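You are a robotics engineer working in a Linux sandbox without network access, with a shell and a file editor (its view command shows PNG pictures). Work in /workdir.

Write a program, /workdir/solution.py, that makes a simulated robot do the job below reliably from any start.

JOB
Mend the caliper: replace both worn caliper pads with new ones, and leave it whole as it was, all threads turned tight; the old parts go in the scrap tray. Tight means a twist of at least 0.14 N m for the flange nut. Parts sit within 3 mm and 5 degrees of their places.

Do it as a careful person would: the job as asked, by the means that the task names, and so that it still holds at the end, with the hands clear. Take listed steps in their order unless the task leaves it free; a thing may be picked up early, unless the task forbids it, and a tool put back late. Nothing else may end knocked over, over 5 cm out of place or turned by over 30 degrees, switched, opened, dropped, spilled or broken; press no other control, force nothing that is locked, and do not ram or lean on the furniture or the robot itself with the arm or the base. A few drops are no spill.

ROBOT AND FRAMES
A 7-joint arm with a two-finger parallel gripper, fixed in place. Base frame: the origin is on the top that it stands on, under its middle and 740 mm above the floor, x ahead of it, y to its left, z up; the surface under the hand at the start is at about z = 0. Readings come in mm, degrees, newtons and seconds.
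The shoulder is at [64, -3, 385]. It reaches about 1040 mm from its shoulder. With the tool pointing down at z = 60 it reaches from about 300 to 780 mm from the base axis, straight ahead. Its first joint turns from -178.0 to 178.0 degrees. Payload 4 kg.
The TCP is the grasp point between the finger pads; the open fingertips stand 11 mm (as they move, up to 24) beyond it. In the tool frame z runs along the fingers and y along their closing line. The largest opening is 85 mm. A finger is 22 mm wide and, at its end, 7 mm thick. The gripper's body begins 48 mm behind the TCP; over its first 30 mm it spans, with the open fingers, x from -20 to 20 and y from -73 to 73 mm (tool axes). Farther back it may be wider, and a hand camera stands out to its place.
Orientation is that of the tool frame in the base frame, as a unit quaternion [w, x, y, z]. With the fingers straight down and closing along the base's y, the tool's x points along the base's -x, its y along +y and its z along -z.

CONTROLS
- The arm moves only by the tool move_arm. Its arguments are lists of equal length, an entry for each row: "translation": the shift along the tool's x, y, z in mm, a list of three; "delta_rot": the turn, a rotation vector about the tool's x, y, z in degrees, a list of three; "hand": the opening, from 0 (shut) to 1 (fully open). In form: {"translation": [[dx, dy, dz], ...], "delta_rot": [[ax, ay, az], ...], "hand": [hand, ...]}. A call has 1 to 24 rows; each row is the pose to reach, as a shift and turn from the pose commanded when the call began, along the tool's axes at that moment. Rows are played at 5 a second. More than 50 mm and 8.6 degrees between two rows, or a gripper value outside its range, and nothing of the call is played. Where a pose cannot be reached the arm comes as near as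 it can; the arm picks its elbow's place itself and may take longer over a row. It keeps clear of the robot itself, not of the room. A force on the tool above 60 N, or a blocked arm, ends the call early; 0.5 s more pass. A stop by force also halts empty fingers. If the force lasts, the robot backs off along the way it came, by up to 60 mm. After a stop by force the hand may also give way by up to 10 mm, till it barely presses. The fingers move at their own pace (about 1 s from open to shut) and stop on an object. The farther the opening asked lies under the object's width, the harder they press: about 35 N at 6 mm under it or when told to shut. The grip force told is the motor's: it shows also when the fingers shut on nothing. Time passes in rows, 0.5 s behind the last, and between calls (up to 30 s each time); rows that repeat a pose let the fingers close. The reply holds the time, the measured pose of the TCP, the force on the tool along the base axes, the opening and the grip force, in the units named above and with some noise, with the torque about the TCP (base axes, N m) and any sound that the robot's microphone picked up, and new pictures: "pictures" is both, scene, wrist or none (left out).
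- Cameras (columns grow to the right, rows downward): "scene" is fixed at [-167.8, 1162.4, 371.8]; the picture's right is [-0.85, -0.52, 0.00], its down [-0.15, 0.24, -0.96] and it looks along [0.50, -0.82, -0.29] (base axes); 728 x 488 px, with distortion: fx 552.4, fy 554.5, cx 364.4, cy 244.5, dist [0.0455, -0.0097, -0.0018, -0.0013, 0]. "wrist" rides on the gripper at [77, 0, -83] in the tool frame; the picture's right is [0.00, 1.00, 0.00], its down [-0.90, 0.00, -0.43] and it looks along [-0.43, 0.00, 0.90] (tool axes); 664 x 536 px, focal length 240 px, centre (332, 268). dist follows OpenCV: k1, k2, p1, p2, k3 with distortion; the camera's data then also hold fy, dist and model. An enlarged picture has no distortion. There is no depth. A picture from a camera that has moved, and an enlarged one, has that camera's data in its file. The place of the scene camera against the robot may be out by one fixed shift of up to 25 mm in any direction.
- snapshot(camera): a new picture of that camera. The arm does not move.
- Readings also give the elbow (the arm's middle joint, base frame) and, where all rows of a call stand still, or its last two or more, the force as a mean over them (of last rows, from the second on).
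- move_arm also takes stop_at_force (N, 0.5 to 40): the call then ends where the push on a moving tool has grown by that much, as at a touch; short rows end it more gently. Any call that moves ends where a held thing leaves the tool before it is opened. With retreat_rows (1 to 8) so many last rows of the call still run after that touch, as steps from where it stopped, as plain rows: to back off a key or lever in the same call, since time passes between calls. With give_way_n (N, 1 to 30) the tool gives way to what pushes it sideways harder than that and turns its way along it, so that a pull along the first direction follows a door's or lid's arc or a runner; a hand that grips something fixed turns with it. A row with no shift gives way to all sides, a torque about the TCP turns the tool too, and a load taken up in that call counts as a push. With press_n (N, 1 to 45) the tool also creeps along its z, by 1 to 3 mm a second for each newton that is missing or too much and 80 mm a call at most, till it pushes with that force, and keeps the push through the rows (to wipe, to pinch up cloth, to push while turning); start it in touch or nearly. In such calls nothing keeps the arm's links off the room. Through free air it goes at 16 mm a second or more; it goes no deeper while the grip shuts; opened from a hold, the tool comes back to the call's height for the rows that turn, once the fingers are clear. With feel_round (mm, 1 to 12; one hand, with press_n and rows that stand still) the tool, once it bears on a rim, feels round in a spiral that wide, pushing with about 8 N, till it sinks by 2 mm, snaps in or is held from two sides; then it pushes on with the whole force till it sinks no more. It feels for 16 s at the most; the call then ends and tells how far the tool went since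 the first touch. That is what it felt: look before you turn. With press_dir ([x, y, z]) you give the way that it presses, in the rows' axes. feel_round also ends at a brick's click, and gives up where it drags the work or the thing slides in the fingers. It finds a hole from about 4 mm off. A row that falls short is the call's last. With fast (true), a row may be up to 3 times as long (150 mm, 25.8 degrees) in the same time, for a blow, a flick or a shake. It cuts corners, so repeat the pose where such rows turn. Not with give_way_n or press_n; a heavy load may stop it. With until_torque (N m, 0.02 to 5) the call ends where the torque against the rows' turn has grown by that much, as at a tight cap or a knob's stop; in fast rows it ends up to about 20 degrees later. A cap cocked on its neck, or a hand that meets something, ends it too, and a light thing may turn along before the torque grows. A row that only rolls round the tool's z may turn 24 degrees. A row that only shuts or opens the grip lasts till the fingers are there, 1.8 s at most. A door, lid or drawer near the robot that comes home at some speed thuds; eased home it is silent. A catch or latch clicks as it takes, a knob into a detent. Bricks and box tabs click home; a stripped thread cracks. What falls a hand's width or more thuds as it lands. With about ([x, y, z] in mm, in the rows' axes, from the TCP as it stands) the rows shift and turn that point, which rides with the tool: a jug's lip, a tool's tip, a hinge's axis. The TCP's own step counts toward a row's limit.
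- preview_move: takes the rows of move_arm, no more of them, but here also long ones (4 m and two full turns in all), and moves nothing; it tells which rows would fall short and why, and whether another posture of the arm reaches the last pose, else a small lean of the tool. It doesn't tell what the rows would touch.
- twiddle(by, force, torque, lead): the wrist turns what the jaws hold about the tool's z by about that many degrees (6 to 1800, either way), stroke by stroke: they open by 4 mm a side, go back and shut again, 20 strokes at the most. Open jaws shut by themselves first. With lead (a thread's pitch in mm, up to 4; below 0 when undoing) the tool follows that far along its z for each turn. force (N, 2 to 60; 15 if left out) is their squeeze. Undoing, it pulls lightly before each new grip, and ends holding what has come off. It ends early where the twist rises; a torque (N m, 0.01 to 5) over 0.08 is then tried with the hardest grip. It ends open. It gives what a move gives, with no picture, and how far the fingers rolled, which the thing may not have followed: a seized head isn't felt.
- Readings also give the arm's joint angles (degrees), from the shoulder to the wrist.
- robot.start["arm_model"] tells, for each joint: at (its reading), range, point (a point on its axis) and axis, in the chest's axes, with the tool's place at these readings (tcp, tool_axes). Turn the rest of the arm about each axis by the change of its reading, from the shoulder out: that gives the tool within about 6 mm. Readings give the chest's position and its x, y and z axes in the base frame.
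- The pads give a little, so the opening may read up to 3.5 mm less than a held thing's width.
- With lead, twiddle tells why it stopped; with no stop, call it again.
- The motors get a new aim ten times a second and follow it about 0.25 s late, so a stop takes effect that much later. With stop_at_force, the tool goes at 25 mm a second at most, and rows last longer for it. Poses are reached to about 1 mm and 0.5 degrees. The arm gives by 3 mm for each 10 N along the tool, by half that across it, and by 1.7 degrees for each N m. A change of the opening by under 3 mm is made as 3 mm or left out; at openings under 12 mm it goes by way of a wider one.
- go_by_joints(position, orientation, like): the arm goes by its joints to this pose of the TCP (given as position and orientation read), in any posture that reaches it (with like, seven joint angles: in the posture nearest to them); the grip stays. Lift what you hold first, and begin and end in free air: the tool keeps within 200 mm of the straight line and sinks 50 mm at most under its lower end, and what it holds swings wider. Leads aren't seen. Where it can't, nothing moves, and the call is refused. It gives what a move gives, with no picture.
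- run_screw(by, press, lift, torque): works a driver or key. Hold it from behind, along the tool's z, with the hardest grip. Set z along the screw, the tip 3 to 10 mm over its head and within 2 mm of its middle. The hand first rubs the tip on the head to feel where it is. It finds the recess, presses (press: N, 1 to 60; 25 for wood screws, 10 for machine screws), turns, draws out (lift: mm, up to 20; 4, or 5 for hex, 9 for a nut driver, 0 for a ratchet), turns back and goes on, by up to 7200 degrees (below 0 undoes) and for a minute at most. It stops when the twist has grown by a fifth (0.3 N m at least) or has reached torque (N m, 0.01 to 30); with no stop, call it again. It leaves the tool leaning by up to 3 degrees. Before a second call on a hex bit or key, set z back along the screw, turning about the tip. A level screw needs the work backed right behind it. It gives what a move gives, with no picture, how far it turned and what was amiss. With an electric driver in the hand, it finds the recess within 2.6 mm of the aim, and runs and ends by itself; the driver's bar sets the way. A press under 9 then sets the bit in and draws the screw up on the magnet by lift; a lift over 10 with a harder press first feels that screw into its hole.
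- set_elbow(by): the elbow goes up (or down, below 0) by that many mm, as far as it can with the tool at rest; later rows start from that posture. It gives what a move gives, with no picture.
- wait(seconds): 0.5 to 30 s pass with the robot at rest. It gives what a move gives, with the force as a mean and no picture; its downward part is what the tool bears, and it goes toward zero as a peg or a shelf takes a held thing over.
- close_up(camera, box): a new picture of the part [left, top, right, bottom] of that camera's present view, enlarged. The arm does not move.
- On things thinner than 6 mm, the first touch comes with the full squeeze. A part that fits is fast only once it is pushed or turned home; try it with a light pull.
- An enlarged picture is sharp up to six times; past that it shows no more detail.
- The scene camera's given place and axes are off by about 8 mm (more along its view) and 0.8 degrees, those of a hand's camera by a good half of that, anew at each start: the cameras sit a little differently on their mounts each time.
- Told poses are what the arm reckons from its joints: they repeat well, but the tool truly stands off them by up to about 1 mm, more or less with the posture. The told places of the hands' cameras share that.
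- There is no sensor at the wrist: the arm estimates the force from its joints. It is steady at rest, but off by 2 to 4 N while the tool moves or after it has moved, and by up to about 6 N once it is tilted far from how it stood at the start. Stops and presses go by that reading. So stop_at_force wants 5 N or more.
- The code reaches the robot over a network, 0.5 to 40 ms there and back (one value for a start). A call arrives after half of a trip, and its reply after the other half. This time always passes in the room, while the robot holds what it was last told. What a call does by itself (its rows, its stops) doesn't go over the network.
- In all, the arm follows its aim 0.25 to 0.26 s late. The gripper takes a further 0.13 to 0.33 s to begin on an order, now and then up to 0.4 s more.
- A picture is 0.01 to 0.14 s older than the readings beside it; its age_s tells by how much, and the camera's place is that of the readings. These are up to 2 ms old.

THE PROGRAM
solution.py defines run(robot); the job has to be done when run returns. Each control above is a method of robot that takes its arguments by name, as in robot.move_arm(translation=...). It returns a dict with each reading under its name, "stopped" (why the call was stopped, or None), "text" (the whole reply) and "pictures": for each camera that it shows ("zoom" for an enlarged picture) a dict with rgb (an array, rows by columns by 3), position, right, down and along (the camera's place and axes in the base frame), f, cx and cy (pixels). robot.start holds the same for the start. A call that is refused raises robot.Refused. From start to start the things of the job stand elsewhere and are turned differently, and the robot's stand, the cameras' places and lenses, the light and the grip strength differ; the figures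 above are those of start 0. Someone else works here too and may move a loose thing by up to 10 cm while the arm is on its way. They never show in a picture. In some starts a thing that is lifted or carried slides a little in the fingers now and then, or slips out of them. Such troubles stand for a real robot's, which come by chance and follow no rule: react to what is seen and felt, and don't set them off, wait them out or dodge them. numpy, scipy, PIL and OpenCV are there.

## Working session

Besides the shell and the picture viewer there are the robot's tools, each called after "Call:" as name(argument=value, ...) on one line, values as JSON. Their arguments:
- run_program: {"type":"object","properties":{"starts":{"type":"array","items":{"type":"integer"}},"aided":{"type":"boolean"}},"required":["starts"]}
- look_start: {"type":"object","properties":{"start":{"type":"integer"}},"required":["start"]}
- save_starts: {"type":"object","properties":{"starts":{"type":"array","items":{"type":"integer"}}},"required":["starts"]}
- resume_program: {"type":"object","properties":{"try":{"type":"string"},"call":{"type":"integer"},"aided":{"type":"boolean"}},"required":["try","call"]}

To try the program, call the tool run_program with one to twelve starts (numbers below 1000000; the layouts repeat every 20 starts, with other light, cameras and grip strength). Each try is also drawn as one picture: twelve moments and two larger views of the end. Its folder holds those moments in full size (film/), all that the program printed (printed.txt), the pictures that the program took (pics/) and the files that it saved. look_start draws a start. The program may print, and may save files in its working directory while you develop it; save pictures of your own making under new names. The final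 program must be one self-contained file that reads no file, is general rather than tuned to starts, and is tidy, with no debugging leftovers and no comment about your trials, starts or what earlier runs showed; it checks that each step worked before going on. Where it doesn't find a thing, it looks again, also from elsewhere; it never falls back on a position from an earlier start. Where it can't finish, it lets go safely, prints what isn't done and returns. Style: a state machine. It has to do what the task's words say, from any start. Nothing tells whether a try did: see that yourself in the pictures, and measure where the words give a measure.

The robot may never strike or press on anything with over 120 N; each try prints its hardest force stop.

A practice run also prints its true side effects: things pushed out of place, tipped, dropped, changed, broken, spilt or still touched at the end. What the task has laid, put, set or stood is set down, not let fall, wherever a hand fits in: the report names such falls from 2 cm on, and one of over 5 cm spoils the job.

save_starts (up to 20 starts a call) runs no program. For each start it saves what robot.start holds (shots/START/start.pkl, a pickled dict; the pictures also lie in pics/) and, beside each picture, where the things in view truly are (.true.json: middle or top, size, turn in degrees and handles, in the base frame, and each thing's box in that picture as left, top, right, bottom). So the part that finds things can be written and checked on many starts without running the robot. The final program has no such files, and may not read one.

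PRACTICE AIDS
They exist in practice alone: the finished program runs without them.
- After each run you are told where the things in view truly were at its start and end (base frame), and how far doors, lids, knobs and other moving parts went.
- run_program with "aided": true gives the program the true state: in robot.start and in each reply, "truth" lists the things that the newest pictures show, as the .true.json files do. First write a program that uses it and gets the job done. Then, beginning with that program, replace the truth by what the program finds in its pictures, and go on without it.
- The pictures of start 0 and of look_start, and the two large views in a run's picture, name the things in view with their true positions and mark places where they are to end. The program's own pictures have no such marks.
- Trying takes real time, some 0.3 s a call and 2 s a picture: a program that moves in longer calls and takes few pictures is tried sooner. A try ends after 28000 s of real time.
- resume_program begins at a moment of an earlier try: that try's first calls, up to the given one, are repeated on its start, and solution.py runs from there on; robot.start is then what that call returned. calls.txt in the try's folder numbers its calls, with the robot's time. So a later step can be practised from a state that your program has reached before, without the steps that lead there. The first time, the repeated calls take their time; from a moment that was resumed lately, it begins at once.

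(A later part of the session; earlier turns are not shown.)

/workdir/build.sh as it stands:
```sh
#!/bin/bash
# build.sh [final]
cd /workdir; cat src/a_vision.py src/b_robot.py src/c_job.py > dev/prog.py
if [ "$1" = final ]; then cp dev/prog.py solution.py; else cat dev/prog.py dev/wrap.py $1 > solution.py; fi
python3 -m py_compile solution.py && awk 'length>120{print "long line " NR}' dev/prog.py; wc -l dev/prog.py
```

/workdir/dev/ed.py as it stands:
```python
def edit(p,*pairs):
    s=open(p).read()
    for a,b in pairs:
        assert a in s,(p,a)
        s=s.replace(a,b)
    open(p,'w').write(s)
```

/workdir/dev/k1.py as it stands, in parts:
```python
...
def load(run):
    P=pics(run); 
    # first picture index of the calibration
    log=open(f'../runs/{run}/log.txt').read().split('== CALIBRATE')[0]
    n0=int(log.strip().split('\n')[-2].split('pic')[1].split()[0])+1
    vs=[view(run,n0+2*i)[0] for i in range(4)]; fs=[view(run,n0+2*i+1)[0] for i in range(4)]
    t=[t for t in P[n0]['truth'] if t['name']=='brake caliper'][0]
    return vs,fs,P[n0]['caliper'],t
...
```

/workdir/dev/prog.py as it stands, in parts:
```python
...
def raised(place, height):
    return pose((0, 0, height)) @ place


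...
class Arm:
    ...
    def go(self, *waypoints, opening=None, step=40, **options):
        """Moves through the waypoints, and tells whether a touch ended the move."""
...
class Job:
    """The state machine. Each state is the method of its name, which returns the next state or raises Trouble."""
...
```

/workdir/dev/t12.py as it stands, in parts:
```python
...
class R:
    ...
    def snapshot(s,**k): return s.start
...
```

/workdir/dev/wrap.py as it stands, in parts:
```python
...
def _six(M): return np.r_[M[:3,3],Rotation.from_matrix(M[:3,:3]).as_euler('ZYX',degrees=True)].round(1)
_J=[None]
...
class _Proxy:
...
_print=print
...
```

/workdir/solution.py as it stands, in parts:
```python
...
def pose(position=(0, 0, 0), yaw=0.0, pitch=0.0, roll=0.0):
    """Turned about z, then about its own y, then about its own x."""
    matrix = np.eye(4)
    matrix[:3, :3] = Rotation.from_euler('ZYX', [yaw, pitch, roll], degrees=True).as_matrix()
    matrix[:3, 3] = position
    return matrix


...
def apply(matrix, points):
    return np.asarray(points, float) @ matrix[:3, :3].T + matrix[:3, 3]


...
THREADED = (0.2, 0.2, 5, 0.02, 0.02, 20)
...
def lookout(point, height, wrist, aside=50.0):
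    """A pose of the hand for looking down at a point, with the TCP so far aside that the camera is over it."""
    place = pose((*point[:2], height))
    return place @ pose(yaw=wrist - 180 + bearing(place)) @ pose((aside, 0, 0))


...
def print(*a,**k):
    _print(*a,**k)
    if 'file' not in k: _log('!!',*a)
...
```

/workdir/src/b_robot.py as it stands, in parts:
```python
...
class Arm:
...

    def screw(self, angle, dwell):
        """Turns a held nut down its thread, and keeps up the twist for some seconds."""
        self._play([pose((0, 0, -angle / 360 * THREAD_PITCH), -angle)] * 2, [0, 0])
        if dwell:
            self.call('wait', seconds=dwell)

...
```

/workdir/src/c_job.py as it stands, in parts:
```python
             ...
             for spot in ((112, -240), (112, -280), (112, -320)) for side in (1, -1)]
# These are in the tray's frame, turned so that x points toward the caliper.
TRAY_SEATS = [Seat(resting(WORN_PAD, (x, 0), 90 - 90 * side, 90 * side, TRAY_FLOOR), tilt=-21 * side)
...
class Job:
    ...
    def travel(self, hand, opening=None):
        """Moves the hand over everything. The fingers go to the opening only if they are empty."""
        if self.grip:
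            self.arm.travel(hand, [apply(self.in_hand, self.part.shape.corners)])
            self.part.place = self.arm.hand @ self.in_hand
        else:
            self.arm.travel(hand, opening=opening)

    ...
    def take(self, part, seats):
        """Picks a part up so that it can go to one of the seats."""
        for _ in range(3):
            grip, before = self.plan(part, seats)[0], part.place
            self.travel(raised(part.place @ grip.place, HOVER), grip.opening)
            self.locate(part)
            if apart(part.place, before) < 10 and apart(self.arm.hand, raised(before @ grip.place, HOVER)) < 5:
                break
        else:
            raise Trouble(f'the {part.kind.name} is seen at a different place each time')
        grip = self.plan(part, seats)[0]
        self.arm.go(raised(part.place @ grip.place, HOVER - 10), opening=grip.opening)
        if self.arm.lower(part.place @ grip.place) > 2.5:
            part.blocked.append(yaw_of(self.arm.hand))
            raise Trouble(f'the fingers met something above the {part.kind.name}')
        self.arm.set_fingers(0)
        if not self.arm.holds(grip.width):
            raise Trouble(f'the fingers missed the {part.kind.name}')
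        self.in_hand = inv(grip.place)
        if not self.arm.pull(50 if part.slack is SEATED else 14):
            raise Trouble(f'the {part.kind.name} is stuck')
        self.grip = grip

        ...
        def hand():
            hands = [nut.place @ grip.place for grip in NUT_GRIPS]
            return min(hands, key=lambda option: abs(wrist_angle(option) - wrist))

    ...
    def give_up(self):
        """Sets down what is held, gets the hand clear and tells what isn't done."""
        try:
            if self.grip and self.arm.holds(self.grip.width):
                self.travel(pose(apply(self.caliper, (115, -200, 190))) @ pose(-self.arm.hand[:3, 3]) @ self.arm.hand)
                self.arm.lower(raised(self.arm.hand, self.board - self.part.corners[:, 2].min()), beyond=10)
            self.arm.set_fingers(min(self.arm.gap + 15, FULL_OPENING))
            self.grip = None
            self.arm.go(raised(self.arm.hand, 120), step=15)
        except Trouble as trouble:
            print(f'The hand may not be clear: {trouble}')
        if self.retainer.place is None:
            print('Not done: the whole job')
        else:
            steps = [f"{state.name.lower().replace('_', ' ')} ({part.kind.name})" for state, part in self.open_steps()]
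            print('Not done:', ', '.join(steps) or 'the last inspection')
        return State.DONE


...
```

```bash
cd /workdir/dev; python3 - <<'EOF'
from ed import edit
edit('../src/c_job.py',
("""                self.travel(pose(apply(self.caliper, (115, -200, 190))) @ pose(-self.arm.hand[:3, 3]) @ self.arm.hand)
""","""                self.travel(lookout(apply(self.caliper, SET_DOWN_SPOT), 170, 0, 0))
"""),
("""# These are in the tray's frame""","""SET_DOWN_SPOT = (112, -280, 0)
# These are in the tray's frame"""))
EOF
cd ..; ./build.sh final; python3 -m pyflakes solution.py 2>&1 | head; python3 - <<'EOF'
import ast,re,collections
src=open('/workdir/solution.py').read(); t=ast.parse(src)
names=collections.Counter(re.findall(r'[A-Za-z_][A-Za-z_0-9]*',src))
defs=set()
for n in ast.walk(t):
    if isinstance(n,(ast.FunctionDef,ast.ClassDef)): defs.add(n.name)
    if isinstance(n,ast.Name) and isinstance(n.ctx,ast.Store): defs.add(n.id)
    if isinstance(n,ast.Attribute) and isinstance(n.ctx,ast.Store): defs.add(n.attr)
    if isinstance(n,ast.alias): defs.add(n.asname or n.name)
print([d for d in defs if names[d]<2])
for f in ast.walk(t):
    if isinstance(f,ast.FunctionDef):
        used=collections.Counter(n.id for n in ast.walk(f) if isinstance(n,ast.Name) and isinstance(n.ctx,ast.Load))
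        st={n.id for n in ast.walk(f) if isinstance(n,ast.Name) and isinstance(n.ctx,ast.Store)}|{a.arg for a in f.args.args}
        u=[s for s in st if not used[s] and s not in('_','self')]
        if u: print(f.name,u)
EOF
grep -n -iE 'trial|start [0-9]|debug|todo|truth|aided|open\(' solution.py
```

```text
1329 dev/prog.py
python3.13: No module named pyflakes
['seat_nut', 'tighten_nut', 'choose', 'recover', 'undo_nut', 'run_down_nut', 'survey', 'find_caliper', 'park', 'give_up', 'install', 'inspect']
likeliest_caliper ['row']
```

Call:
run_program(starts=[1000,1001,1002,1003,1004,1005,1006,1007,1008,1009])

```text
start 1000: the program ran to its end; ended at 835 s after 420 calls; force stops 0; side effects: none; picture: runs/035_start1000/film.png
truly, at the start (base frame, mm): pad retainer middle [275.0, 480.0, 92.0], turned -90.0 degrees; new caliper pad middle [236.0, 250.0, 45.0], turned -90.0 degrees; new caliper pad middle [311.0, 250.0, 45.0], turned -90.0 degrees; flange nut middle [275.0, 550.0, 104.0], turned -90.0 degrees; flange nut middle [275.0, 410.0, 104.0], turned -90.0 degrees; worn caliper pad middle [256.0, 480.0, 73.0], turned -90.0 degrees; worn caliper pad middle [294.0, 480.0, 73.0], turned 90.0 degrees; scrap top [275.0, 730.0, 16.0], turned -90.0 degrees; caliper leaflet middle [568.0, 471.0, 133.0], turned -90.0 degrees
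truly, at the end (base frame, mm): pad retainer middle [275.0, 481.0, 92.0], turned -90.0 degrees; new caliper pad middle [260.0, 481.0, 73.0], turned -90.0 degrees; new caliper pad middle [290.0, 481.0, 73.0], turned 90.0 degrees; flange nut middle [275.0, 550.0, 104.0], turned 3.0 degrees; flange nut middle [275.0, 410.0, 104.0], turned 2.0 degrees; worn caliper pad middle [274.0, 774.0, 20.0], turned -180.0 degrees; worn caliper pad middle [274.0, 698.0, 20.0], turned 0.0 degrees; scrap top [275.0, 730.0, 16.0], turned -90.0 degrees; brake caliper middle [275.0, 480.0, 63.0], turned -90.0 degrees; caliper board middle [305.0, 480.0, 13.0], turned -90.0 degrees; caliper leaflet middle [568.0, 471.0, 133.0], turned -90.0 degrees; scrap tray middle [275.0, 730.0, 27.0], turned -90.0 degrees

start 1001: the program ran to its end; ended at 1197 s after 542 calls; force stops 0; side effects: none; picture: runs/035_start1001/film.png
truly, at the start (base frame, mm): pad retainer middle [275.0, 430.0, 92.0], turned -90.0 degrees; new caliper pad middle [235.0, 200.0, 45.0], turned -90.0 degrees; new caliper pad middle [310.0, 200.0, 45.0], turned -90.0 degrees; flange nut middle [275.0, 500.0, 104.0], turned -90.0 degrees; flange nut middle [275.0, 360.0, 104.0], turned -90.0 degrees; worn caliper pad middle [256.0, 430.0, 73.0], turned -90.0 degrees; worn caliper pad middle [294.0, 430.0, 73.0], turned 90.0 degrees; scrap top [275.0, 680.0, 16.0], turned -90.0 degrees; caliper leaflet middle [568.0, 365.0, 133.0], turned -90.0 degrees; blue shorts middle [296.0, -74.0, 33.0], its own corners (two of the hem, then the upper outer ends) [[287.0, -126.0, 1.0], [404.0, -121.0, 1.0], [418.0, -13.0, 3.0], [269.0, 14.0, 3.0]], the middle of its top edge [374.0, -57.0, 1.0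], 18% lying open
truly, at the end (base frame, mm): pad retainer middle [275.0, 431.0, 92.0], turned -90.0 degrees; new caliper pad middle [260.0, 431.0, 73.0], turned -90.0 degrees; new caliper pad middle [290.0, 431.0, 73.0], turned 90.0 degrees; flange nut middle [275.0, 501.0, 104.0], turned 9.0 degrees; flange nut middle [274.0, 361.0, 104.0], turned 7.0 degrees; worn caliper pad middle [274.0, 722.0, 20.0], turned -180.0 degrees; worn caliper pad middle [275.0, 649.0, 20.0], turned 0.0 degrees; scrap top [275.0, 680.0, 16.0], turned -90.0 degrees; brake caliper middle [275.0, 431.0, 63.0], turned -90.0 degrees; caliper board middle [305.0, 430.0, 13.0], turned -90.0 degrees; caliper leaflet middle [568.0, 365.0, 133.0], turned -90.0 degrees; scrap tray middle [275.0, 680.0, 27.0], turned -90.0 degrees
PARK: stopped in row 5: the held thing left the tool; the commanded pose is now the measured one
PARK: the flange nut is stuck
PARK: the flange nut is stuck
PARK: the flange nut is stuck
PARK: the flange nut is stuck

start 1002: the program ran to its end; ended at 834 s after 421 calls; force stops 0; side effects: none; picture: runs/035_start1002/film.png
truly, at the start (base frame, mm): pad retainer middle [275.0, 430.0, 92.0], turned -90.0 degrees; new caliper pad middle [236.0, 200.0, 45.0], turned -90.0 degrees; new caliper pad middle [311.0, 200.0, 45.0], turned -90.0 degrees; flange nut middle [275.0, 500.0, 104.0], turned -90.0 degrees; flange nut middle [275.0, 360.0, 104.0], turned -90.0 degrees; worn caliper pad middle [256.0, 430.0, 73.0], turned -90.0 degrees; worn caliper pad middle [294.0, 430.0, 73.0], turned 90.0 degrees; scrap top [275.0, 680.0, 16.0], turned -90.0 degrees; brake caliper middle [275.0, 430.0, 63.0], turned -90.0 degrees
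truly, at the end (base frame, mm): pad retainer middle [275.0, 431.0, 92.0], turned -90.0 degrees; new caliper pad middle [290.0, 431.0, 73.0], turned 90.0 degrees; new caliper pad middle [260.0, 431.0, 73.0], turned -90.0 degrees; flange nut middle [275.0, 500.0, 104.0], turned 6.0 degrees; flange nut middle [275.0, 360.0, 104.0], turned -116.0 degrees; worn caliper pad middle [275.0, 723.0, 20.0], turned 180.0 degrees; worn caliper pad middle [275.0, 649.0, 20.0], turned -1.0 degrees; scrap top [275.0, 680.0, 16.0], turned -90.0 degrees; brake caliper middle [275.0, 430.0, 63.0], turned -90.0 degrees; caliper board middle [305.0, 430.0, 13.0], turned -90.0 degrees; caliper leaflet middle [580.0, 430.0, 133.0], turned -90.0 degrees; scrap tray middle [275.0, 680.0, 27.0], turned -90.0 degrees

start 1003: the program ran to its end; ended at 952 s after 434 calls; force stops 0; side effects: none; picture: runs/035_start1003/film.png
truly, at the start (base frame, mm): pad retainer middle [225.0, 480.0, 92.0], turned -90.0 degrees; new caliper pad middle [185.0, 250.0, 45.0], turned -90.0 degrees; new caliper pad middle [260.0, 250.0, 45.0], turned -90.0 degrees; flange nut middle [225.0, 550.0, 104.0], turned -90.0 degrees; flange nut middle [225.0, 410.0, 104.0], turned -90.0 degrees; worn caliper pad middle [206.0, 480.0, 73.0], turned -90.0 degrees; worn caliper pad middle [244.0, 480.0, 73.0], turned 90.0 degrees; scrap top [225.0, 730.0, 16.0], turned -90.0 degrees; blue shorts middle [245.0, -24.0, 33.0], its own corners (two of the hem, then the upper outer ends) [[237.0, -76.0, 1.0], [354.0, -71.0, 1.0], [368.0, 37.0, 3.0], [219.0, 64.0, 3.0]], the middle of its top edge [324.0, -7.0, 1.0], 18% lying open; caliper leaflet middle [520.0, 526.0, 133.0], turned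 -93.0 degrees
truly, at the end (base frame, mm): pad retainer middle [225.0, 481.0, 92.0], turned -90.0 degrees; new caliper pad middle [210.0, 481.0, 73.0], turned -90.0 degrees; new caliper pad middle [240.0, 481.0, 73.0], turned 90.0 degrees; flange nut middle [225.0, 551.0, 104.0], turned 12.0 degrees; flange nut middle [225.0, 411.0, 104.0], turned 13.0 degrees; worn caliper pad middle [226.0, 770.0, 20.0], turned -180.0 degrees; worn caliper pad middle [224.0, 700.0, 20.0], turned 0.0 degrees; scrap top [225.0, 730.0, 16.0], turned -90.0 degrees; brake caliper middle [225.0, 481.0, 63.0], turned -90.0 degrees; caliper board middle [255.0, 480.0, 13.0], turned -90.0 degrees; caliper leaflet middle [520.0, 526.0, 133.0], turned -93.0 degrees; scrap tray middle [225.0, 730.0, 27.0], turned -90.0 degrees

start 1004: the program ran to its end; ended at 948 s after 437 calls; force stops 0; side effects: none; picture: runs/035_start1004/film.png
truly, at the start (base frame, mm): pad retainer middle [225.0, 530.0, 92.0], turned -90.0 degrees; new caliper pad middle [186.0, 300.0, 45.0], turned -90.0 degrees; new caliper pad middle [261.0, 300.0, 45.0], turned -90.0 degrees; flange nut middle [225.0, 600.0, 104.0], turned -90.0 degrees; flange nut middle [225.0, 460.0, 104.0], turned -90.0 degrees; worn caliper pad middle [206.0, 530.0, 73.0], turned -90.0 degrees; worn caliper pad middle [244.0, 530.0, 73.0], turned 90.0 degrees; scrap top [225.0, 780.0, 16.0], turned -90.0 degrees; brake caliper middle [225.0, 530.0, 63.0], turned -90.0 degrees
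truly, at the end (base frame, mm): pad retainer middle [225.0, 531.0, 92.0], turned -90.0 degrees; new caliper pad middle [210.0, 531.0, 73.0], turned -90.0 degrees; new caliper pad middle [239.0, 531.0, 73.0], turned 90.0 degrees; flange nut middle [225.0, 600.0, 104.0], turned 12.0 degrees; flange nut middle [224.0, 460.0, 104.0], turned 11.0 degrees; worn caliper pad middle [225.0, 822.0, 20.0], turned -180.0 degrees; worn caliper pad middle [224.0, 749.0, 20.0], turned 0.0 degrees; scrap top [225.0, 780.0, 16.0], turned -90.0 degrees; brake caliper middle [225.0, 530.0, 63.0], turned -90.0 degrees; caliper board middle [255.0, 530.0, 13.0], turned -90.0 degrees; caliper leaflet middle [529.0, 534.0, 133.0], turned -90.0 degrees; scrap tray middle [225.0, 780.0, 27.0], turned -90.0 degrees

start 1005: the program ran to its end; ended at 850 s after 442 calls; force stops 0; side effects: none; picture: runs/035_start1005/film.png
truly, at the start (base frame, mm): pad retainer middle [275.0, 430.0, 92.0], turned -90.0 degrees; new caliper pad middle [236.0, 200.0, 45.0], turned -90.0 degrees; new caliper pad middle [311.0, 200.0, 45.0], turned -90.0 degrees; flange nut middle [275.0, 500.0, 104.0], turned -90.0 degrees; flange nut middle [275.0, 360.0, 104.0], turned -90.0 degrees; worn caliper pad middle [256.0, 430.0, 73.0], turned -90.0 degrees; worn caliper pad middle [294.0, 430.0, 73.0], turned 90.0 degrees; scrap top [275.0, 680.0, 16.0], turned -90.0 degrees; caliper leaflet middle [566.0, 360.0, 133.0], turned -92.0 degrees; blue shorts middle [295.0, -74.0, 33.0], its own corners (two of the hem, then the upper outer ends) [[287.0, -126.0, 1.0], [404.0, -121.0, 1.0], [418.0, -13.0, 3.0], [269.0, 14.0, 3.0]], the middle of its top edge [374.0, -58.0, 1.0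], 18% lying open; brake caliper middle [275.0, 430.0, 63.0], turned -90.0 degrees; caliper board middle [305.0, 430.0, 13.0], turned -90.0 degrees
truly, at the end (base frame, mm): pad retainer middle [275.0, 431.0, 92.0], turned -90.0 degrees; new caliper pad middle [260.0, 431.0, 73.0], turned -90.0 degrees; new caliper pad middle [290.0, 431.0, 73.0], turned 90.0 degrees; flange nut middle [275.0, 500.0, 104.0], turned 6.0 degrees; flange nut middle [275.0, 360.0, 104.0], turned 6.0 degrees; worn caliper pad middle [275.0, 723.0, 20.0], turned -180.0 degrees; worn caliper pad middle [276.0, 648.0, 20.0], turned 0.0 degrees; scrap top [275.0, 680.0, 16.0], turned -90.0 degrees; brake caliper middle [275.0, 430.0, 63.0], turned -90.0 degrees; caliper board middle [305.0, 430.0, 13.0], turned -90.0 degrees; caliper leaflet middle [566.0, 360.0, 133.0], turned -92.0 degrees; scrap tray middle [275.0, 680.0, 27.0], turned -90.0 degrees
INSTALL: stopped in row 3: the held thing left the tool; the commanded pose is now the measured one

start 1006: the program ran to its end; ended at 939 s after 432 calls; force stops 0; side effects: none; picture: runs/035_start1006/film.png
truly, at the start (base frame, mm): pad retainer middle [225.0, 480.0, 92.0], turned -90.0 degrees; new caliper pad middle [185.0, 250.0, 45.0], turned -90.0 degrees; new caliper pad middle [260.0, 250.0, 45.0], turned -90.0 degrees; flange nut middle [225.0, 550.0, 104.0], turned -90.0 degrees; flange nut middle [225.0, 410.0, 104.0], turned -90.0 degrees; worn caliper pad middle [206.0, 480.0, 73.0], turned -90.0 degrees; worn caliper pad middle [244.0, 480.0, 73.0], turned 90.0 degrees; scrap top [225.0, 730.0, 16.0], turned -90.0 degrees; caliper leaflet middle [518.0, 496.0, 133.0], turned -87.0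 degrees
truly, at the end (base frame, mm): pad retainer middle [225.0, 481.0, 92.0], turned -90.0 degrees; new caliper pad middle [211.0, 481.0, 73.0], turned -90.0 degrees; new caliper pad middle [240.0, 480.0, 73.0], turned 90.0 degrees; flange nut middle [225.0, 550.0, 104.0], turned 9.0 degrees; flange nut middle [225.0, 410.0, 104.0], turned 8.0 degrees; worn caliper pad middle [224.0, 770.0, 20.0], turned 180.0 degrees; worn caliper pad middle [225.0, 698.0, 20.0], turned 0.0 degrees; scrap top [225.0, 730.0, 16.0], turned -90.0 degrees; brake caliper middle [225.0, 480.0, 63.0], turned -90.0 degrees; caliper board middle [255.0, 480.0, 13.0], turned -90.0 degrees; caliper leaflet middle [518.0, 496.0, 133.0], turned -87.0 degrees; scrap tray middle [225.0, 730.0, 27.0], turned -90.0 degrees

start 1007: the program ran to its end; ended at 891 s after 428 calls; force stops 0; side effects: none; picture: runs/035_start1007/film.png
truly, at the start (base frame, mm): pad retainer middle [275.0, 480.0, 92.0], turned -90.0 degrees; new caliper pad middle [236.0, 250.0, 45.0], turned -90.0 degrees; new caliper pad middle [311.0, 250.0, 45.0], turned -90.0 degrees; flange nut middle [275.0, 550.0, 104.0], turned -90.0 degrees; flange nut middle [275.0, 410.0, 104.0], turned -90.0 degrees; worn caliper pad middle [256.0, 480.0, 73.0], turned -90.0 degrees; worn caliper pad middle [294.0, 480.0, 73.0], turned 90.0 degrees; scrap top [275.0, 730.0, 16.0], turned -90.0 degrees; brake caliper middle [275.0, 480.0, 63.0], turned -90.0 degrees; caliper board middle [305.0, 480.0, 13.0], turned -90.0 degrees
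truly, at the end (base frame, mm): pad retainer middle [275.0, 481.0, 92.0], turned -90.0 degrees; new caliper pad middle [260.0, 480.0, 73.0], turned -90.0 degrees; new caliper pad middle [290.0, 480.0, 73.0], turned 90.0 degrees; flange nut middle [275.0, 550.0, 104.0], turned 8.0 degrees; flange nut middle [275.0, 410.0, 104.0], turned 7.0 degrees; worn caliper pad middle [275.0, 771.0, 20.0], turned 180.0 degrees; worn caliper pad middle [275.0, 698.0, 20.0], turned 0.0 degrees; scrap top [275.0, 730.0, 16.0], turned -90.0 degrees; brake caliper middle [275.0, 480.0, 63.0], turned -90.0 degrees; caliper board middle [305.0, 480.0, 13.0], turned -90.0 degrees; caliper leaflet middle [570.0, 447.0, 133.0], turned -88.0 degrees; scrap tray middle [275.0, 730.0, 27.0], turned -90.0 degrees

start 1008: the program ran to its end; ended at 851 s after 420 calls; force stops 0; side effects: none; picture: runs/035_start1008/film.png
truly, at the start (base frame, mm): pad retainer middle [275.0, 530.0, 92.0], turned -90.0 degrees; new caliper pad middle [235.0, 300.0, 45.0], turned -90.0 degrees; new caliper pad middle [310.0, 300.0, 45.0], turned -90.0 degrees; flange nut middle [275.0, 600.0, 104.0], turned -90.0 degrees; flange nut middle [275.0, 460.0, 104.0], turned -90.0 degrees; worn caliper pad middle [256.0, 530.0, 73.0], turned -90.0 degrees; worn caliper pad middle [294.0, 530.0, 73.0], turned 90.0 degrees; scrap top [275.0, 780.0, 16.0], turned -90.0 degrees; brake caliper middle [275.0, 530.0, 63.0], turned -90.0 degrees; caliper board middle [305.0, 530.0, 13.0], turned -90.0 degrees
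truly, at the end (base frame, mm): pad retainer middle [276.0, 531.0, 92.0], turned -90.0 degrees; new caliper pad middle [260.0, 531.0, 73.0], turned -90.0 degrees; new caliper pad middle [290.0, 531.0, 73.0], turned 90.0 degrees; flange nut middle [275.0, 601.0, 104.0], turned 6.0 degrees; flange nut middle [275.0, 461.0, 104.0], turned 5.0 degrees; worn caliper pad middle [275.0, 821.0, 20.0], turned -180.0 degrees; worn caliper pad middle [275.0, 748.0, 20.0], turned 0.0 degrees; scrap top [275.0, 780.0, 16.0], turned -90.0 degrees; brake caliper middle [275.0, 531.0, 63.0], turned -90.0 degrees; caliper board middle [305.0, 530.0, 13.0], turned -90.0 degrees; caliper leaflet middle [579.0, 530.0, 133.0], turned -90.0 degrees; scrap tray middle [275.0, 780.0, 27.0], turned -90.0 degrees

start 1009: the program ran to its end; ended at 840 s after 429 calls; force stops 0; side effects: none; picture: runs/035_start1009/film.png
truly, at the start (base frame, mm): pad retainer middle [275.0, 480.0, 92.0], turned -90.0 degrees; new caliper pad middle [235.0, 250.0, 45.0], turned -90.0 degrees; new caliper pad middle [310.0, 250.0, 45.0], turned -90.0 degrees; flange nut middle [275.0, 550.0, 104.0], turned -90.0 degrees; flange nut middle [275.0, 410.0, 104.0], turned -90.0 degrees; worn caliper pad middle [256.0, 480.0, 73.0], turned -90.0 degrees; worn caliper pad middle [294.0, 480.0, 73.0], turned 90.0 degrees; scrap top [275.0, 730.0, 16.0], turned -90.0 degrees; brake caliper middle [275.0, 480.0, 63.0], turned -90.0 degrees; caliper board middle [305.0, 480.0, 13.0], turned -90.0 degrees; caliper leaflet middle [568.0, 470.0, 133.0], turned -90.0 degrees
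truly, at the end (base frame, mm): pad retainer middle [275.0, 481.0, 92.0], turned -90.0 degrees; new caliper pad middle [260.0, 481.0, 73.0], turned -90.0 degrees; new caliper pad middle [289.0, 481.0, 73.0], turned 90.0 degrees; flange nut middle [275.0, 550.0, 104.0], turned 8.0 degrees; flange nut middle [275.0, 410.0, 104.0], turned 8.0 degrees; worn caliper pad middle [275.0, 773.0, 20.0], turned 179.0 degrees; worn caliper pad middle [275.0, 697.0, 20.0], turned -1.0 degrees; scrap top [275.0, 730.0, 16.0], turned -90.0 degrees; brake caliper middle [275.0, 480.0, 63.0], turned -90.0 degrees; caliper board middle [305.0, 480.0, 13.0], turned -90.0 degrees; caliper leaflet middle [568.0, 470.0, 133.0], turned -90.0 degrees; scrap tray middle [275.0, 730.0, 27.0], turned -90.0 degrees
```

```bash
cd /workdir; cp solution.py /tmp/final_035.py; cp -r src /tmp/src_035; ls runs/035_start1001 runs/035_start1001/pics | head -20; ls runs/035_start1001/pics | wc -l; cat runs/035_start1001/printed.txt; awk '$2>130 && $2<640 && $4!="move_arm"{printf "%s@%s:%s ", $1,$2,substr($4,1,1)}' runs/035_start1001/calls.txt
```

```text
runs/035_start1001:
calls.txt
film
film.png
pics
printed.txt
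solution.py

runs/035_start1001/pics:
000_scene.json
000_scene.png
000_wrist.json
000_wrist.png
001_wrist.json
001_wrist.png
003_wrist.json
003_wrist.png
004_zoom.json
004_zoom.png
007_wrist.json
234
PARK: stopped in row 5: the held thing left the tool; the commanded pose is now the measured one
PARK: the flange nut is stuck
PARK: the flange nut is stuck
PARK: the flange nut is stuck
PARK: the flange nut is stuck
57@159.3:c 59@163.7:c 68@175.4:c 70@180.0:c 78@210.0:c 80@214.4:c 90@227.0:c 92@231.6:c 100@261.8:c 102@266.2:c 112@278.6:c 114@283.0:c 122@313.2:c 124@317.8:c 134@330.1:c 136@334.7:c 144@365.2:c 146@369.7:c 156@382.0:c 158@386.7:c 166@416.9:c 168@421.6:c 177@432.9:c 184@440.4:c 187@446.2:c 203@548.0:c 205@552.5:c 214@564.4:c 221@572.1:c 224@575.7:c 233@588.9:c 240@596.9:c 243@600.1:c 245@605.5:c 255@623.4:c 262@631.7:c 265@635.6:c 266@636.0:c 
```

View /workdir/runs/035_start1001/film.png

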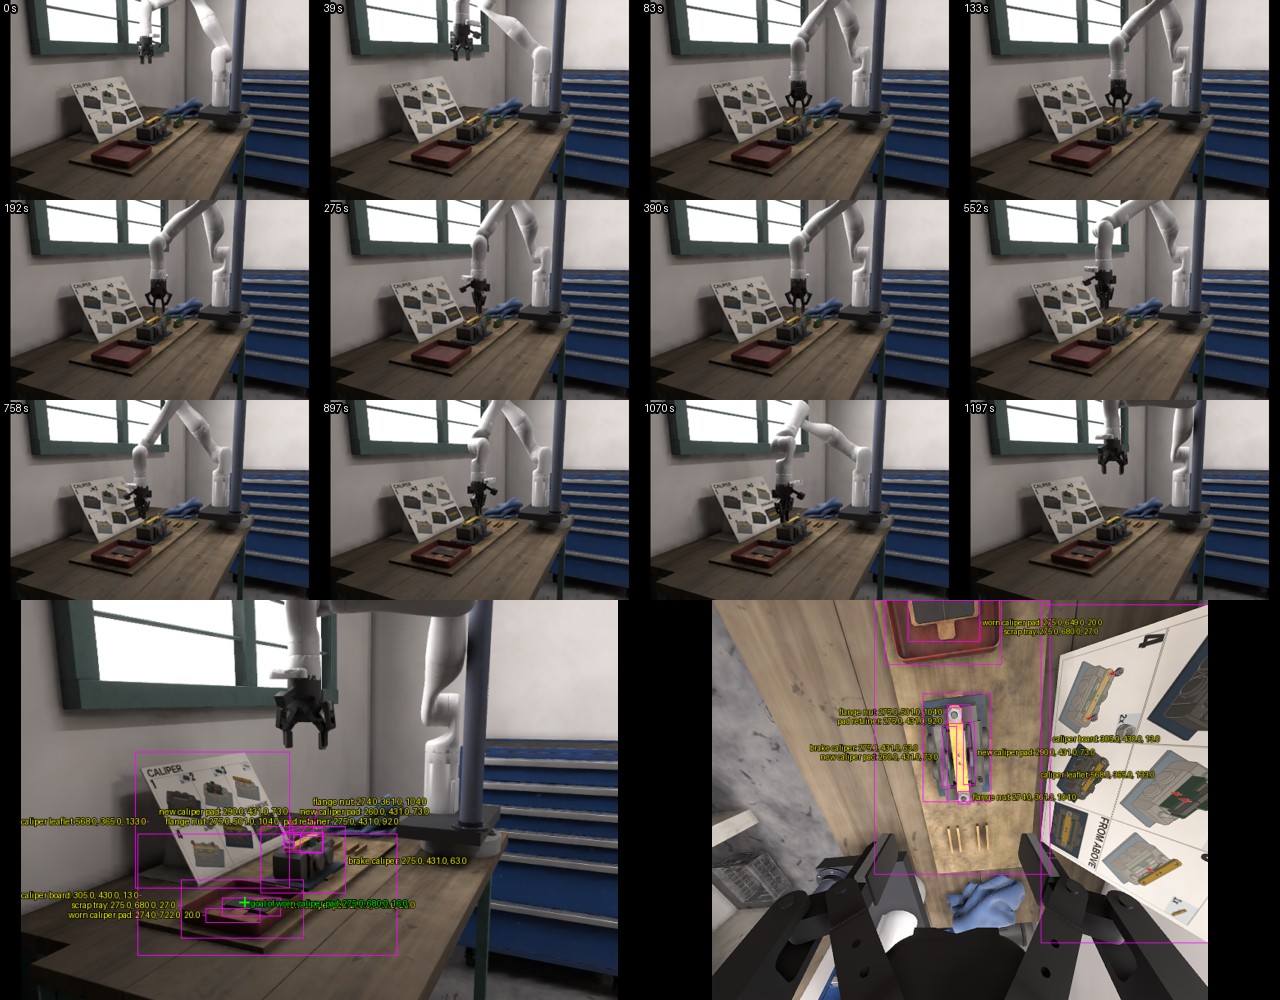

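```bash
cd /workdir; sed -n '57,92p;166,178p' runs/035_start1001/calls.txt | awk '{printf "%s@%s%s ", $1,$2,($4=="move_arm"?"":"c")}'; echo; python3 - <<'EOF'
import cv2,numpy as np,glob
ims=[]
for n in (59,68,70,78,80,90,156,168):
    im=cv2.imread(f'/workdir/runs/035_start1001/pics/{n:03d}_zoom.png'); im=np.uint8(255*(im/255)**.7)
    im=cv2.resize(im,(400,323)); cv2.putText(im,str(n),(5,25),0,.8,(0,0,255),2); ims.append(im)
cv2.imwrite('/tmp/m.png',np.vstack([np.hstack(ims[:4]),np.hstack(ims[4:])]))
EOF
```

```text
57@159.3c 58@163.7 59@163.7c 60@164.9 61@166.9 62@168.0 63@169.1 64@170.6 65@171.9 66@173.4 67@175.4 68@175.4c 69@179.9 70@180.0c 71@182.0 72@183.1 73@184.2 74@192.5 75@200.6 76@208.9 77@210.0 78@210.0c 79@214.4 80@214.4c 81@215.6 82@217.6 83@218.6 84@219.9 85@221.4 86@222.6 87@223.7 88@225.0 89@226.9 90@227.0c 91@231.6 92@231.6c 166@416.9c 167@421.6 168@421.6c 169@422.9 170@424.9 171@426.0 172@427.1 173@428.4 174@430.0 175@430.9 176@432.8 177@432.9c 178@434.4 [ WARN:0@0.010] global loadsave.cpp:275 findDecoder imread_('/workdir/runs/035_start1001/pics/059_zoom.png'): can't open/read file: check file path/integrity
Traceback (most recent call last):
  File "<stdin>", line 4, in <module>
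TypeError: unsupported operand type(s) for /: 'NoneType' and 'int'
```

View /tmp/m.png

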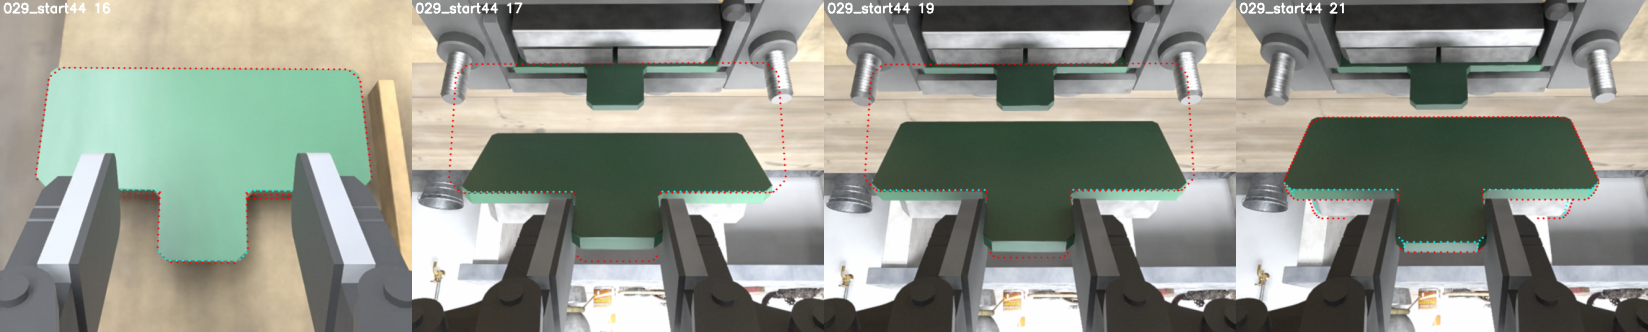

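```bash
cd /workdir; ls runs/035_start1001/pics | grep png | sed -n '24,50p' | tr '\n' ' '; python3 - <<'EOF'
import cv2,numpy as np,glob
F=sorted(glob.glob('/workdir/runs/035_start1001/pics/*_zoom.png'))
calls=[int(l.split()[0]) for l in open('/workdir/runs/035_start1001/calls.txt') if 'close_up' in l]
print(len(F),len(calls))
ims=[]
for n in (59,68,70,78,80,90,156,168):
    im=cv2.imread(F[calls.index(n)]); im=np.uint8(255*(im/255)**.7)
    im=cv2.resize(im,(400,323)); cv2.putText(im,str(n),(5,25),0,.8,(0,0,255),2); ims.append(im)
cv2.imwrite('/tmp/m.png',np.vstack([np.hstack(ims[:4]),np.hstack(ims[4:])]))
EOF
```

```text
039_wrist.png 040_zoom.png 042_wrist.png 043_zoom.png 048_zoom.png 078_zoom.png 080_zoom.png 090_zoom.png 093_zoom.png 103_zoom.png 105_zoom.png 116_zoom.png 119_zoom.png 129_zoom.png 131_zoom.png 142_zoom.png 144_zoom.png 154_zoom.png 156_zoom.png 167_zoom.png 169_zoom.png 178_zoom.png 181_zoom.png 191_zoom.png 193_zoom.png 203_zoom.png 205_zoom.png 106 106
```

View /tmp/m.png

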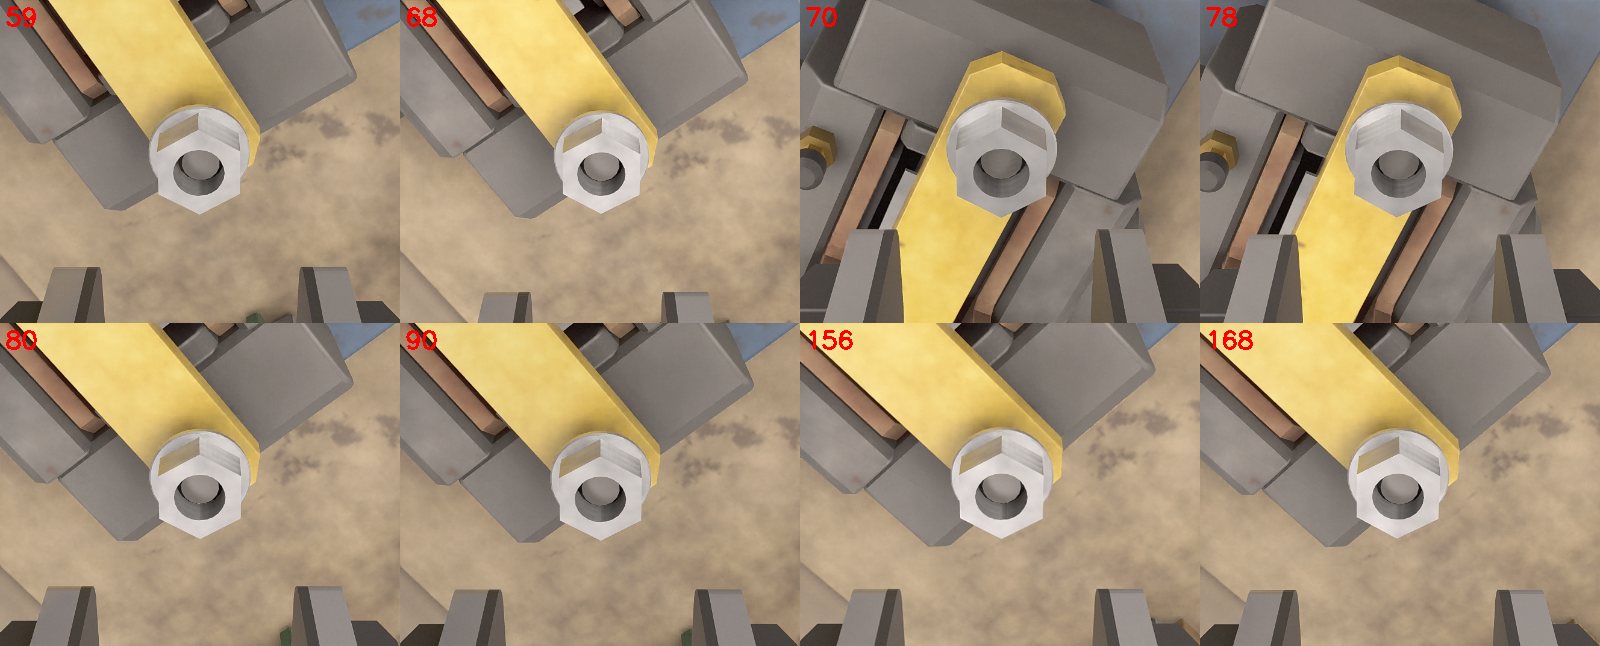

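```bash
cd /workdir; python3 - <<'EOF'
import pickle,numpy as np
am=pickle.load(open('/workdir/shots/0/start.pkl','rb'))['arm_model']
open('dev/x5.py','w').write(f'''
def run(robot):
    robot.start['arm_model']={ {k:np.array(v).tolist() for k,v in am.items()} !r}
    job=Job(_Proxy(robot)); _J[0]=job; arm=job.arm; arm.opening=0; h=arm.hand
    def say(t): _print(t,_six(inv(h)@arm.hand)[:4],arm.reading['wrist_force'],arm.reading['ft_torque'],arm.gap,arm.reading['gripper_force'],[(np.round(t['centre'],2).tolist(),t.get('yaw',t.get('turn'))) for t in robot.snapshot(camera='wrist').get('truth',[]) if 'nut' in t['name']][:2])
    say('closed')
    for turn in (0,2,5,10,20,45):
        arm.go(h@pose(yaw=turn)); say(f'turn {{turn}}')
        stuck=arm.go(raised(arm.hand,8),step=4,stop_at_force=12); say(f'  pulled, stuck={{stuck}}')
        if not stuck: break
''')
EOF
./build.sh dev/x5.py
```

```text
1329 dev/prog.py
```

Call:
resume_program(try="035_start1001", call=85, aided=true)

```text
start 1001: the program ran to its end; ended at 226 s after 10 calls; force stops 0; side effects: pc nut is still touched; picture: runs/036_start1001/film.png
truly, at the start (base frame, mm): pad retainer middle [275.0, 430.0, 92.0], turned -90.0 degrees; new caliper pad middle [235.0, 200.0, 45.0], turned -90.0 degrees; new caliper pad middle [310.0, 200.0, 45.0], turned -90.0 degrees; flange nut middle [275.0, 500.0, 104.0], turned -90.0 degrees; flange nut middle [275.0, 360.0, 104.0], turned -90.0 degrees; worn caliper pad middle [256.0, 430.0, 73.0], turned -90.0 degrees; worn caliper pad middle [294.0, 430.0, 73.0], turned 90.0 degrees; scrap top [275.0, 680.0, 16.0], turned -90.0 degrees; caliper leaflet middle [568.0, 365.0, 133.0], turned -90.0 degrees; blue shorts middle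 [296.0, -74.0, 33.0], its own corners (two of the hem, then the upper outer ends) [[287.0, -126.0, 1.0], [404.0, -121.0, 1.0], [418.0, -13.0, 3.0], [269.0, 14.0, 3.0]], the middle of its top edge [374.0, -57.0, 1.0], 18% lying open
truly, at the end (base frame, mm): pad retainer middle [275.0, 430.0, 92.0], turned -90.0 degrees; new caliper pad middle [235.0, 200.0, 45.0], turned -90.0 degrees; new caliper pad middle [310.0, 200.0, 45.0], turned -90.0 degrees; flange nut middle [275.0, 500.0, 104.0], turned -90.0 degrees; flange nut middle [275.0, 360.0, 122.0], turned -97.0 degrees; worn caliper pad middle [256.0, 430.0, 73.0], turned -90.0 degrees; worn caliper pad middle [293.0, 430.0, 73.0], turned 90.0 degrees; scrap top [275.0, 680.0, 16.0], turned -90.0 degrees; brake caliper middle [275.0, 430.0, 63.0], turned -90.0 degrees; caliper board middle [305.0, 430.0, 13.0], turned -90.0 degrees; caliper leaflet middle [568.0, 365.0, 133.0], turned -90.0 degrees; scrap tray middle [275.0, 680.0, 27.0], turned -90.0 degrees; blue shorts middle [296.0, -74.0, 33.0], its own corners (two of the hem, then the upper outer ends) [[287.0, -126.0, 1.0], [404.0, -121.0, 1.0], [418.0, -13.0, 3.0], [269.0, 14.0, 3.0]], the middle of its top edge [374.0, -57.0, 1.0], 18% lying open
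closed [-0. -0.  0.  0.] [2.5, -0.3, 1.1] [0.1, 0.19, 0.04] 16.9 25.0 [([275.0, 500.0, 104.0], -90.0), ([275.0, 360.0, 113.0], -98.0)]
turn 0 [-0. -0.  0.  0.] [2.5, -0.2, 1.1] [0.11, 0.19, 0.05] 16.9 25.0 [([275.0, 500.0, 104.0], -90.0), ([275.0, 360.0, 113.0], -98.0)]
  pulled, stuck=True [-0. -0.  0.  0.] [2.4, -0.2, 1.0] [0.1, 0.18, 0.04] 16.9 25.0 [([275.0, 500.0, 104.0], -90.0), ([275.0, 360.0, 113.0], -99.0)]
turn 2 [ 0.1 -0.1 -0.   1.9] [2.0, 1.3, 0.7] [-0.09, 0.26, 0.11] 16.9 24.5 [([275.0, 500.0, 104.0], -90.0), ([275.0, 360.0, 113.0], -97.0)]
  pulled, stuck=False [0.2 0.2 8.  1.9] [3.0, -0.5, 0.2] [0.21, 0.35, 0.01] 16.9 24.6 [([275.0, 500.0, 104.0], -90.0), ([275.0, 360.0, 122.0], -97.0)]
```

```bash
cd /workdir/dev; python3 - <<'EOF'
from ed import edit
edit('../src/b_robot.py',
('''    def screw(self, angle, dwell):
        """Turns a held nut down its thread, and keeps up the twist for some seconds."""''',
'''    def screw(self, angle, dwell=0.0):
        """Turns a held nut down its thread (up, below 0), and keeps up the twist for some seconds."""'''))
edit('../src/c_job.py',
("""        self.in_hand = inv(grip.place)
""","""        self.in_hand = inv(grip.place)
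        if part.slack is THREADED:
            self.arm.screw(-20)  # the closing fingers may have turned the nut back into its thread
"""))
EOF
cd ..; ./build.sh final; diff /tmp/final_035.py solution.py
```

```text
1331 dev/prog.py
656,657c656,657
<     def screw(self, angle, dwell):
<         """Turns a held nut down its thread, and keeps up the twist for some seconds."""
---
>     def screw(self, angle, dwell=0.0):
>         """Turns a held nut down its thread (up, below 0), and keeps up the twist for some seconds."""
1053a1054,1055
>         if part.slack is THREADED:
>             self.arm.screw(-20)  # the closing fingers may have turned the nut back into its thread
```

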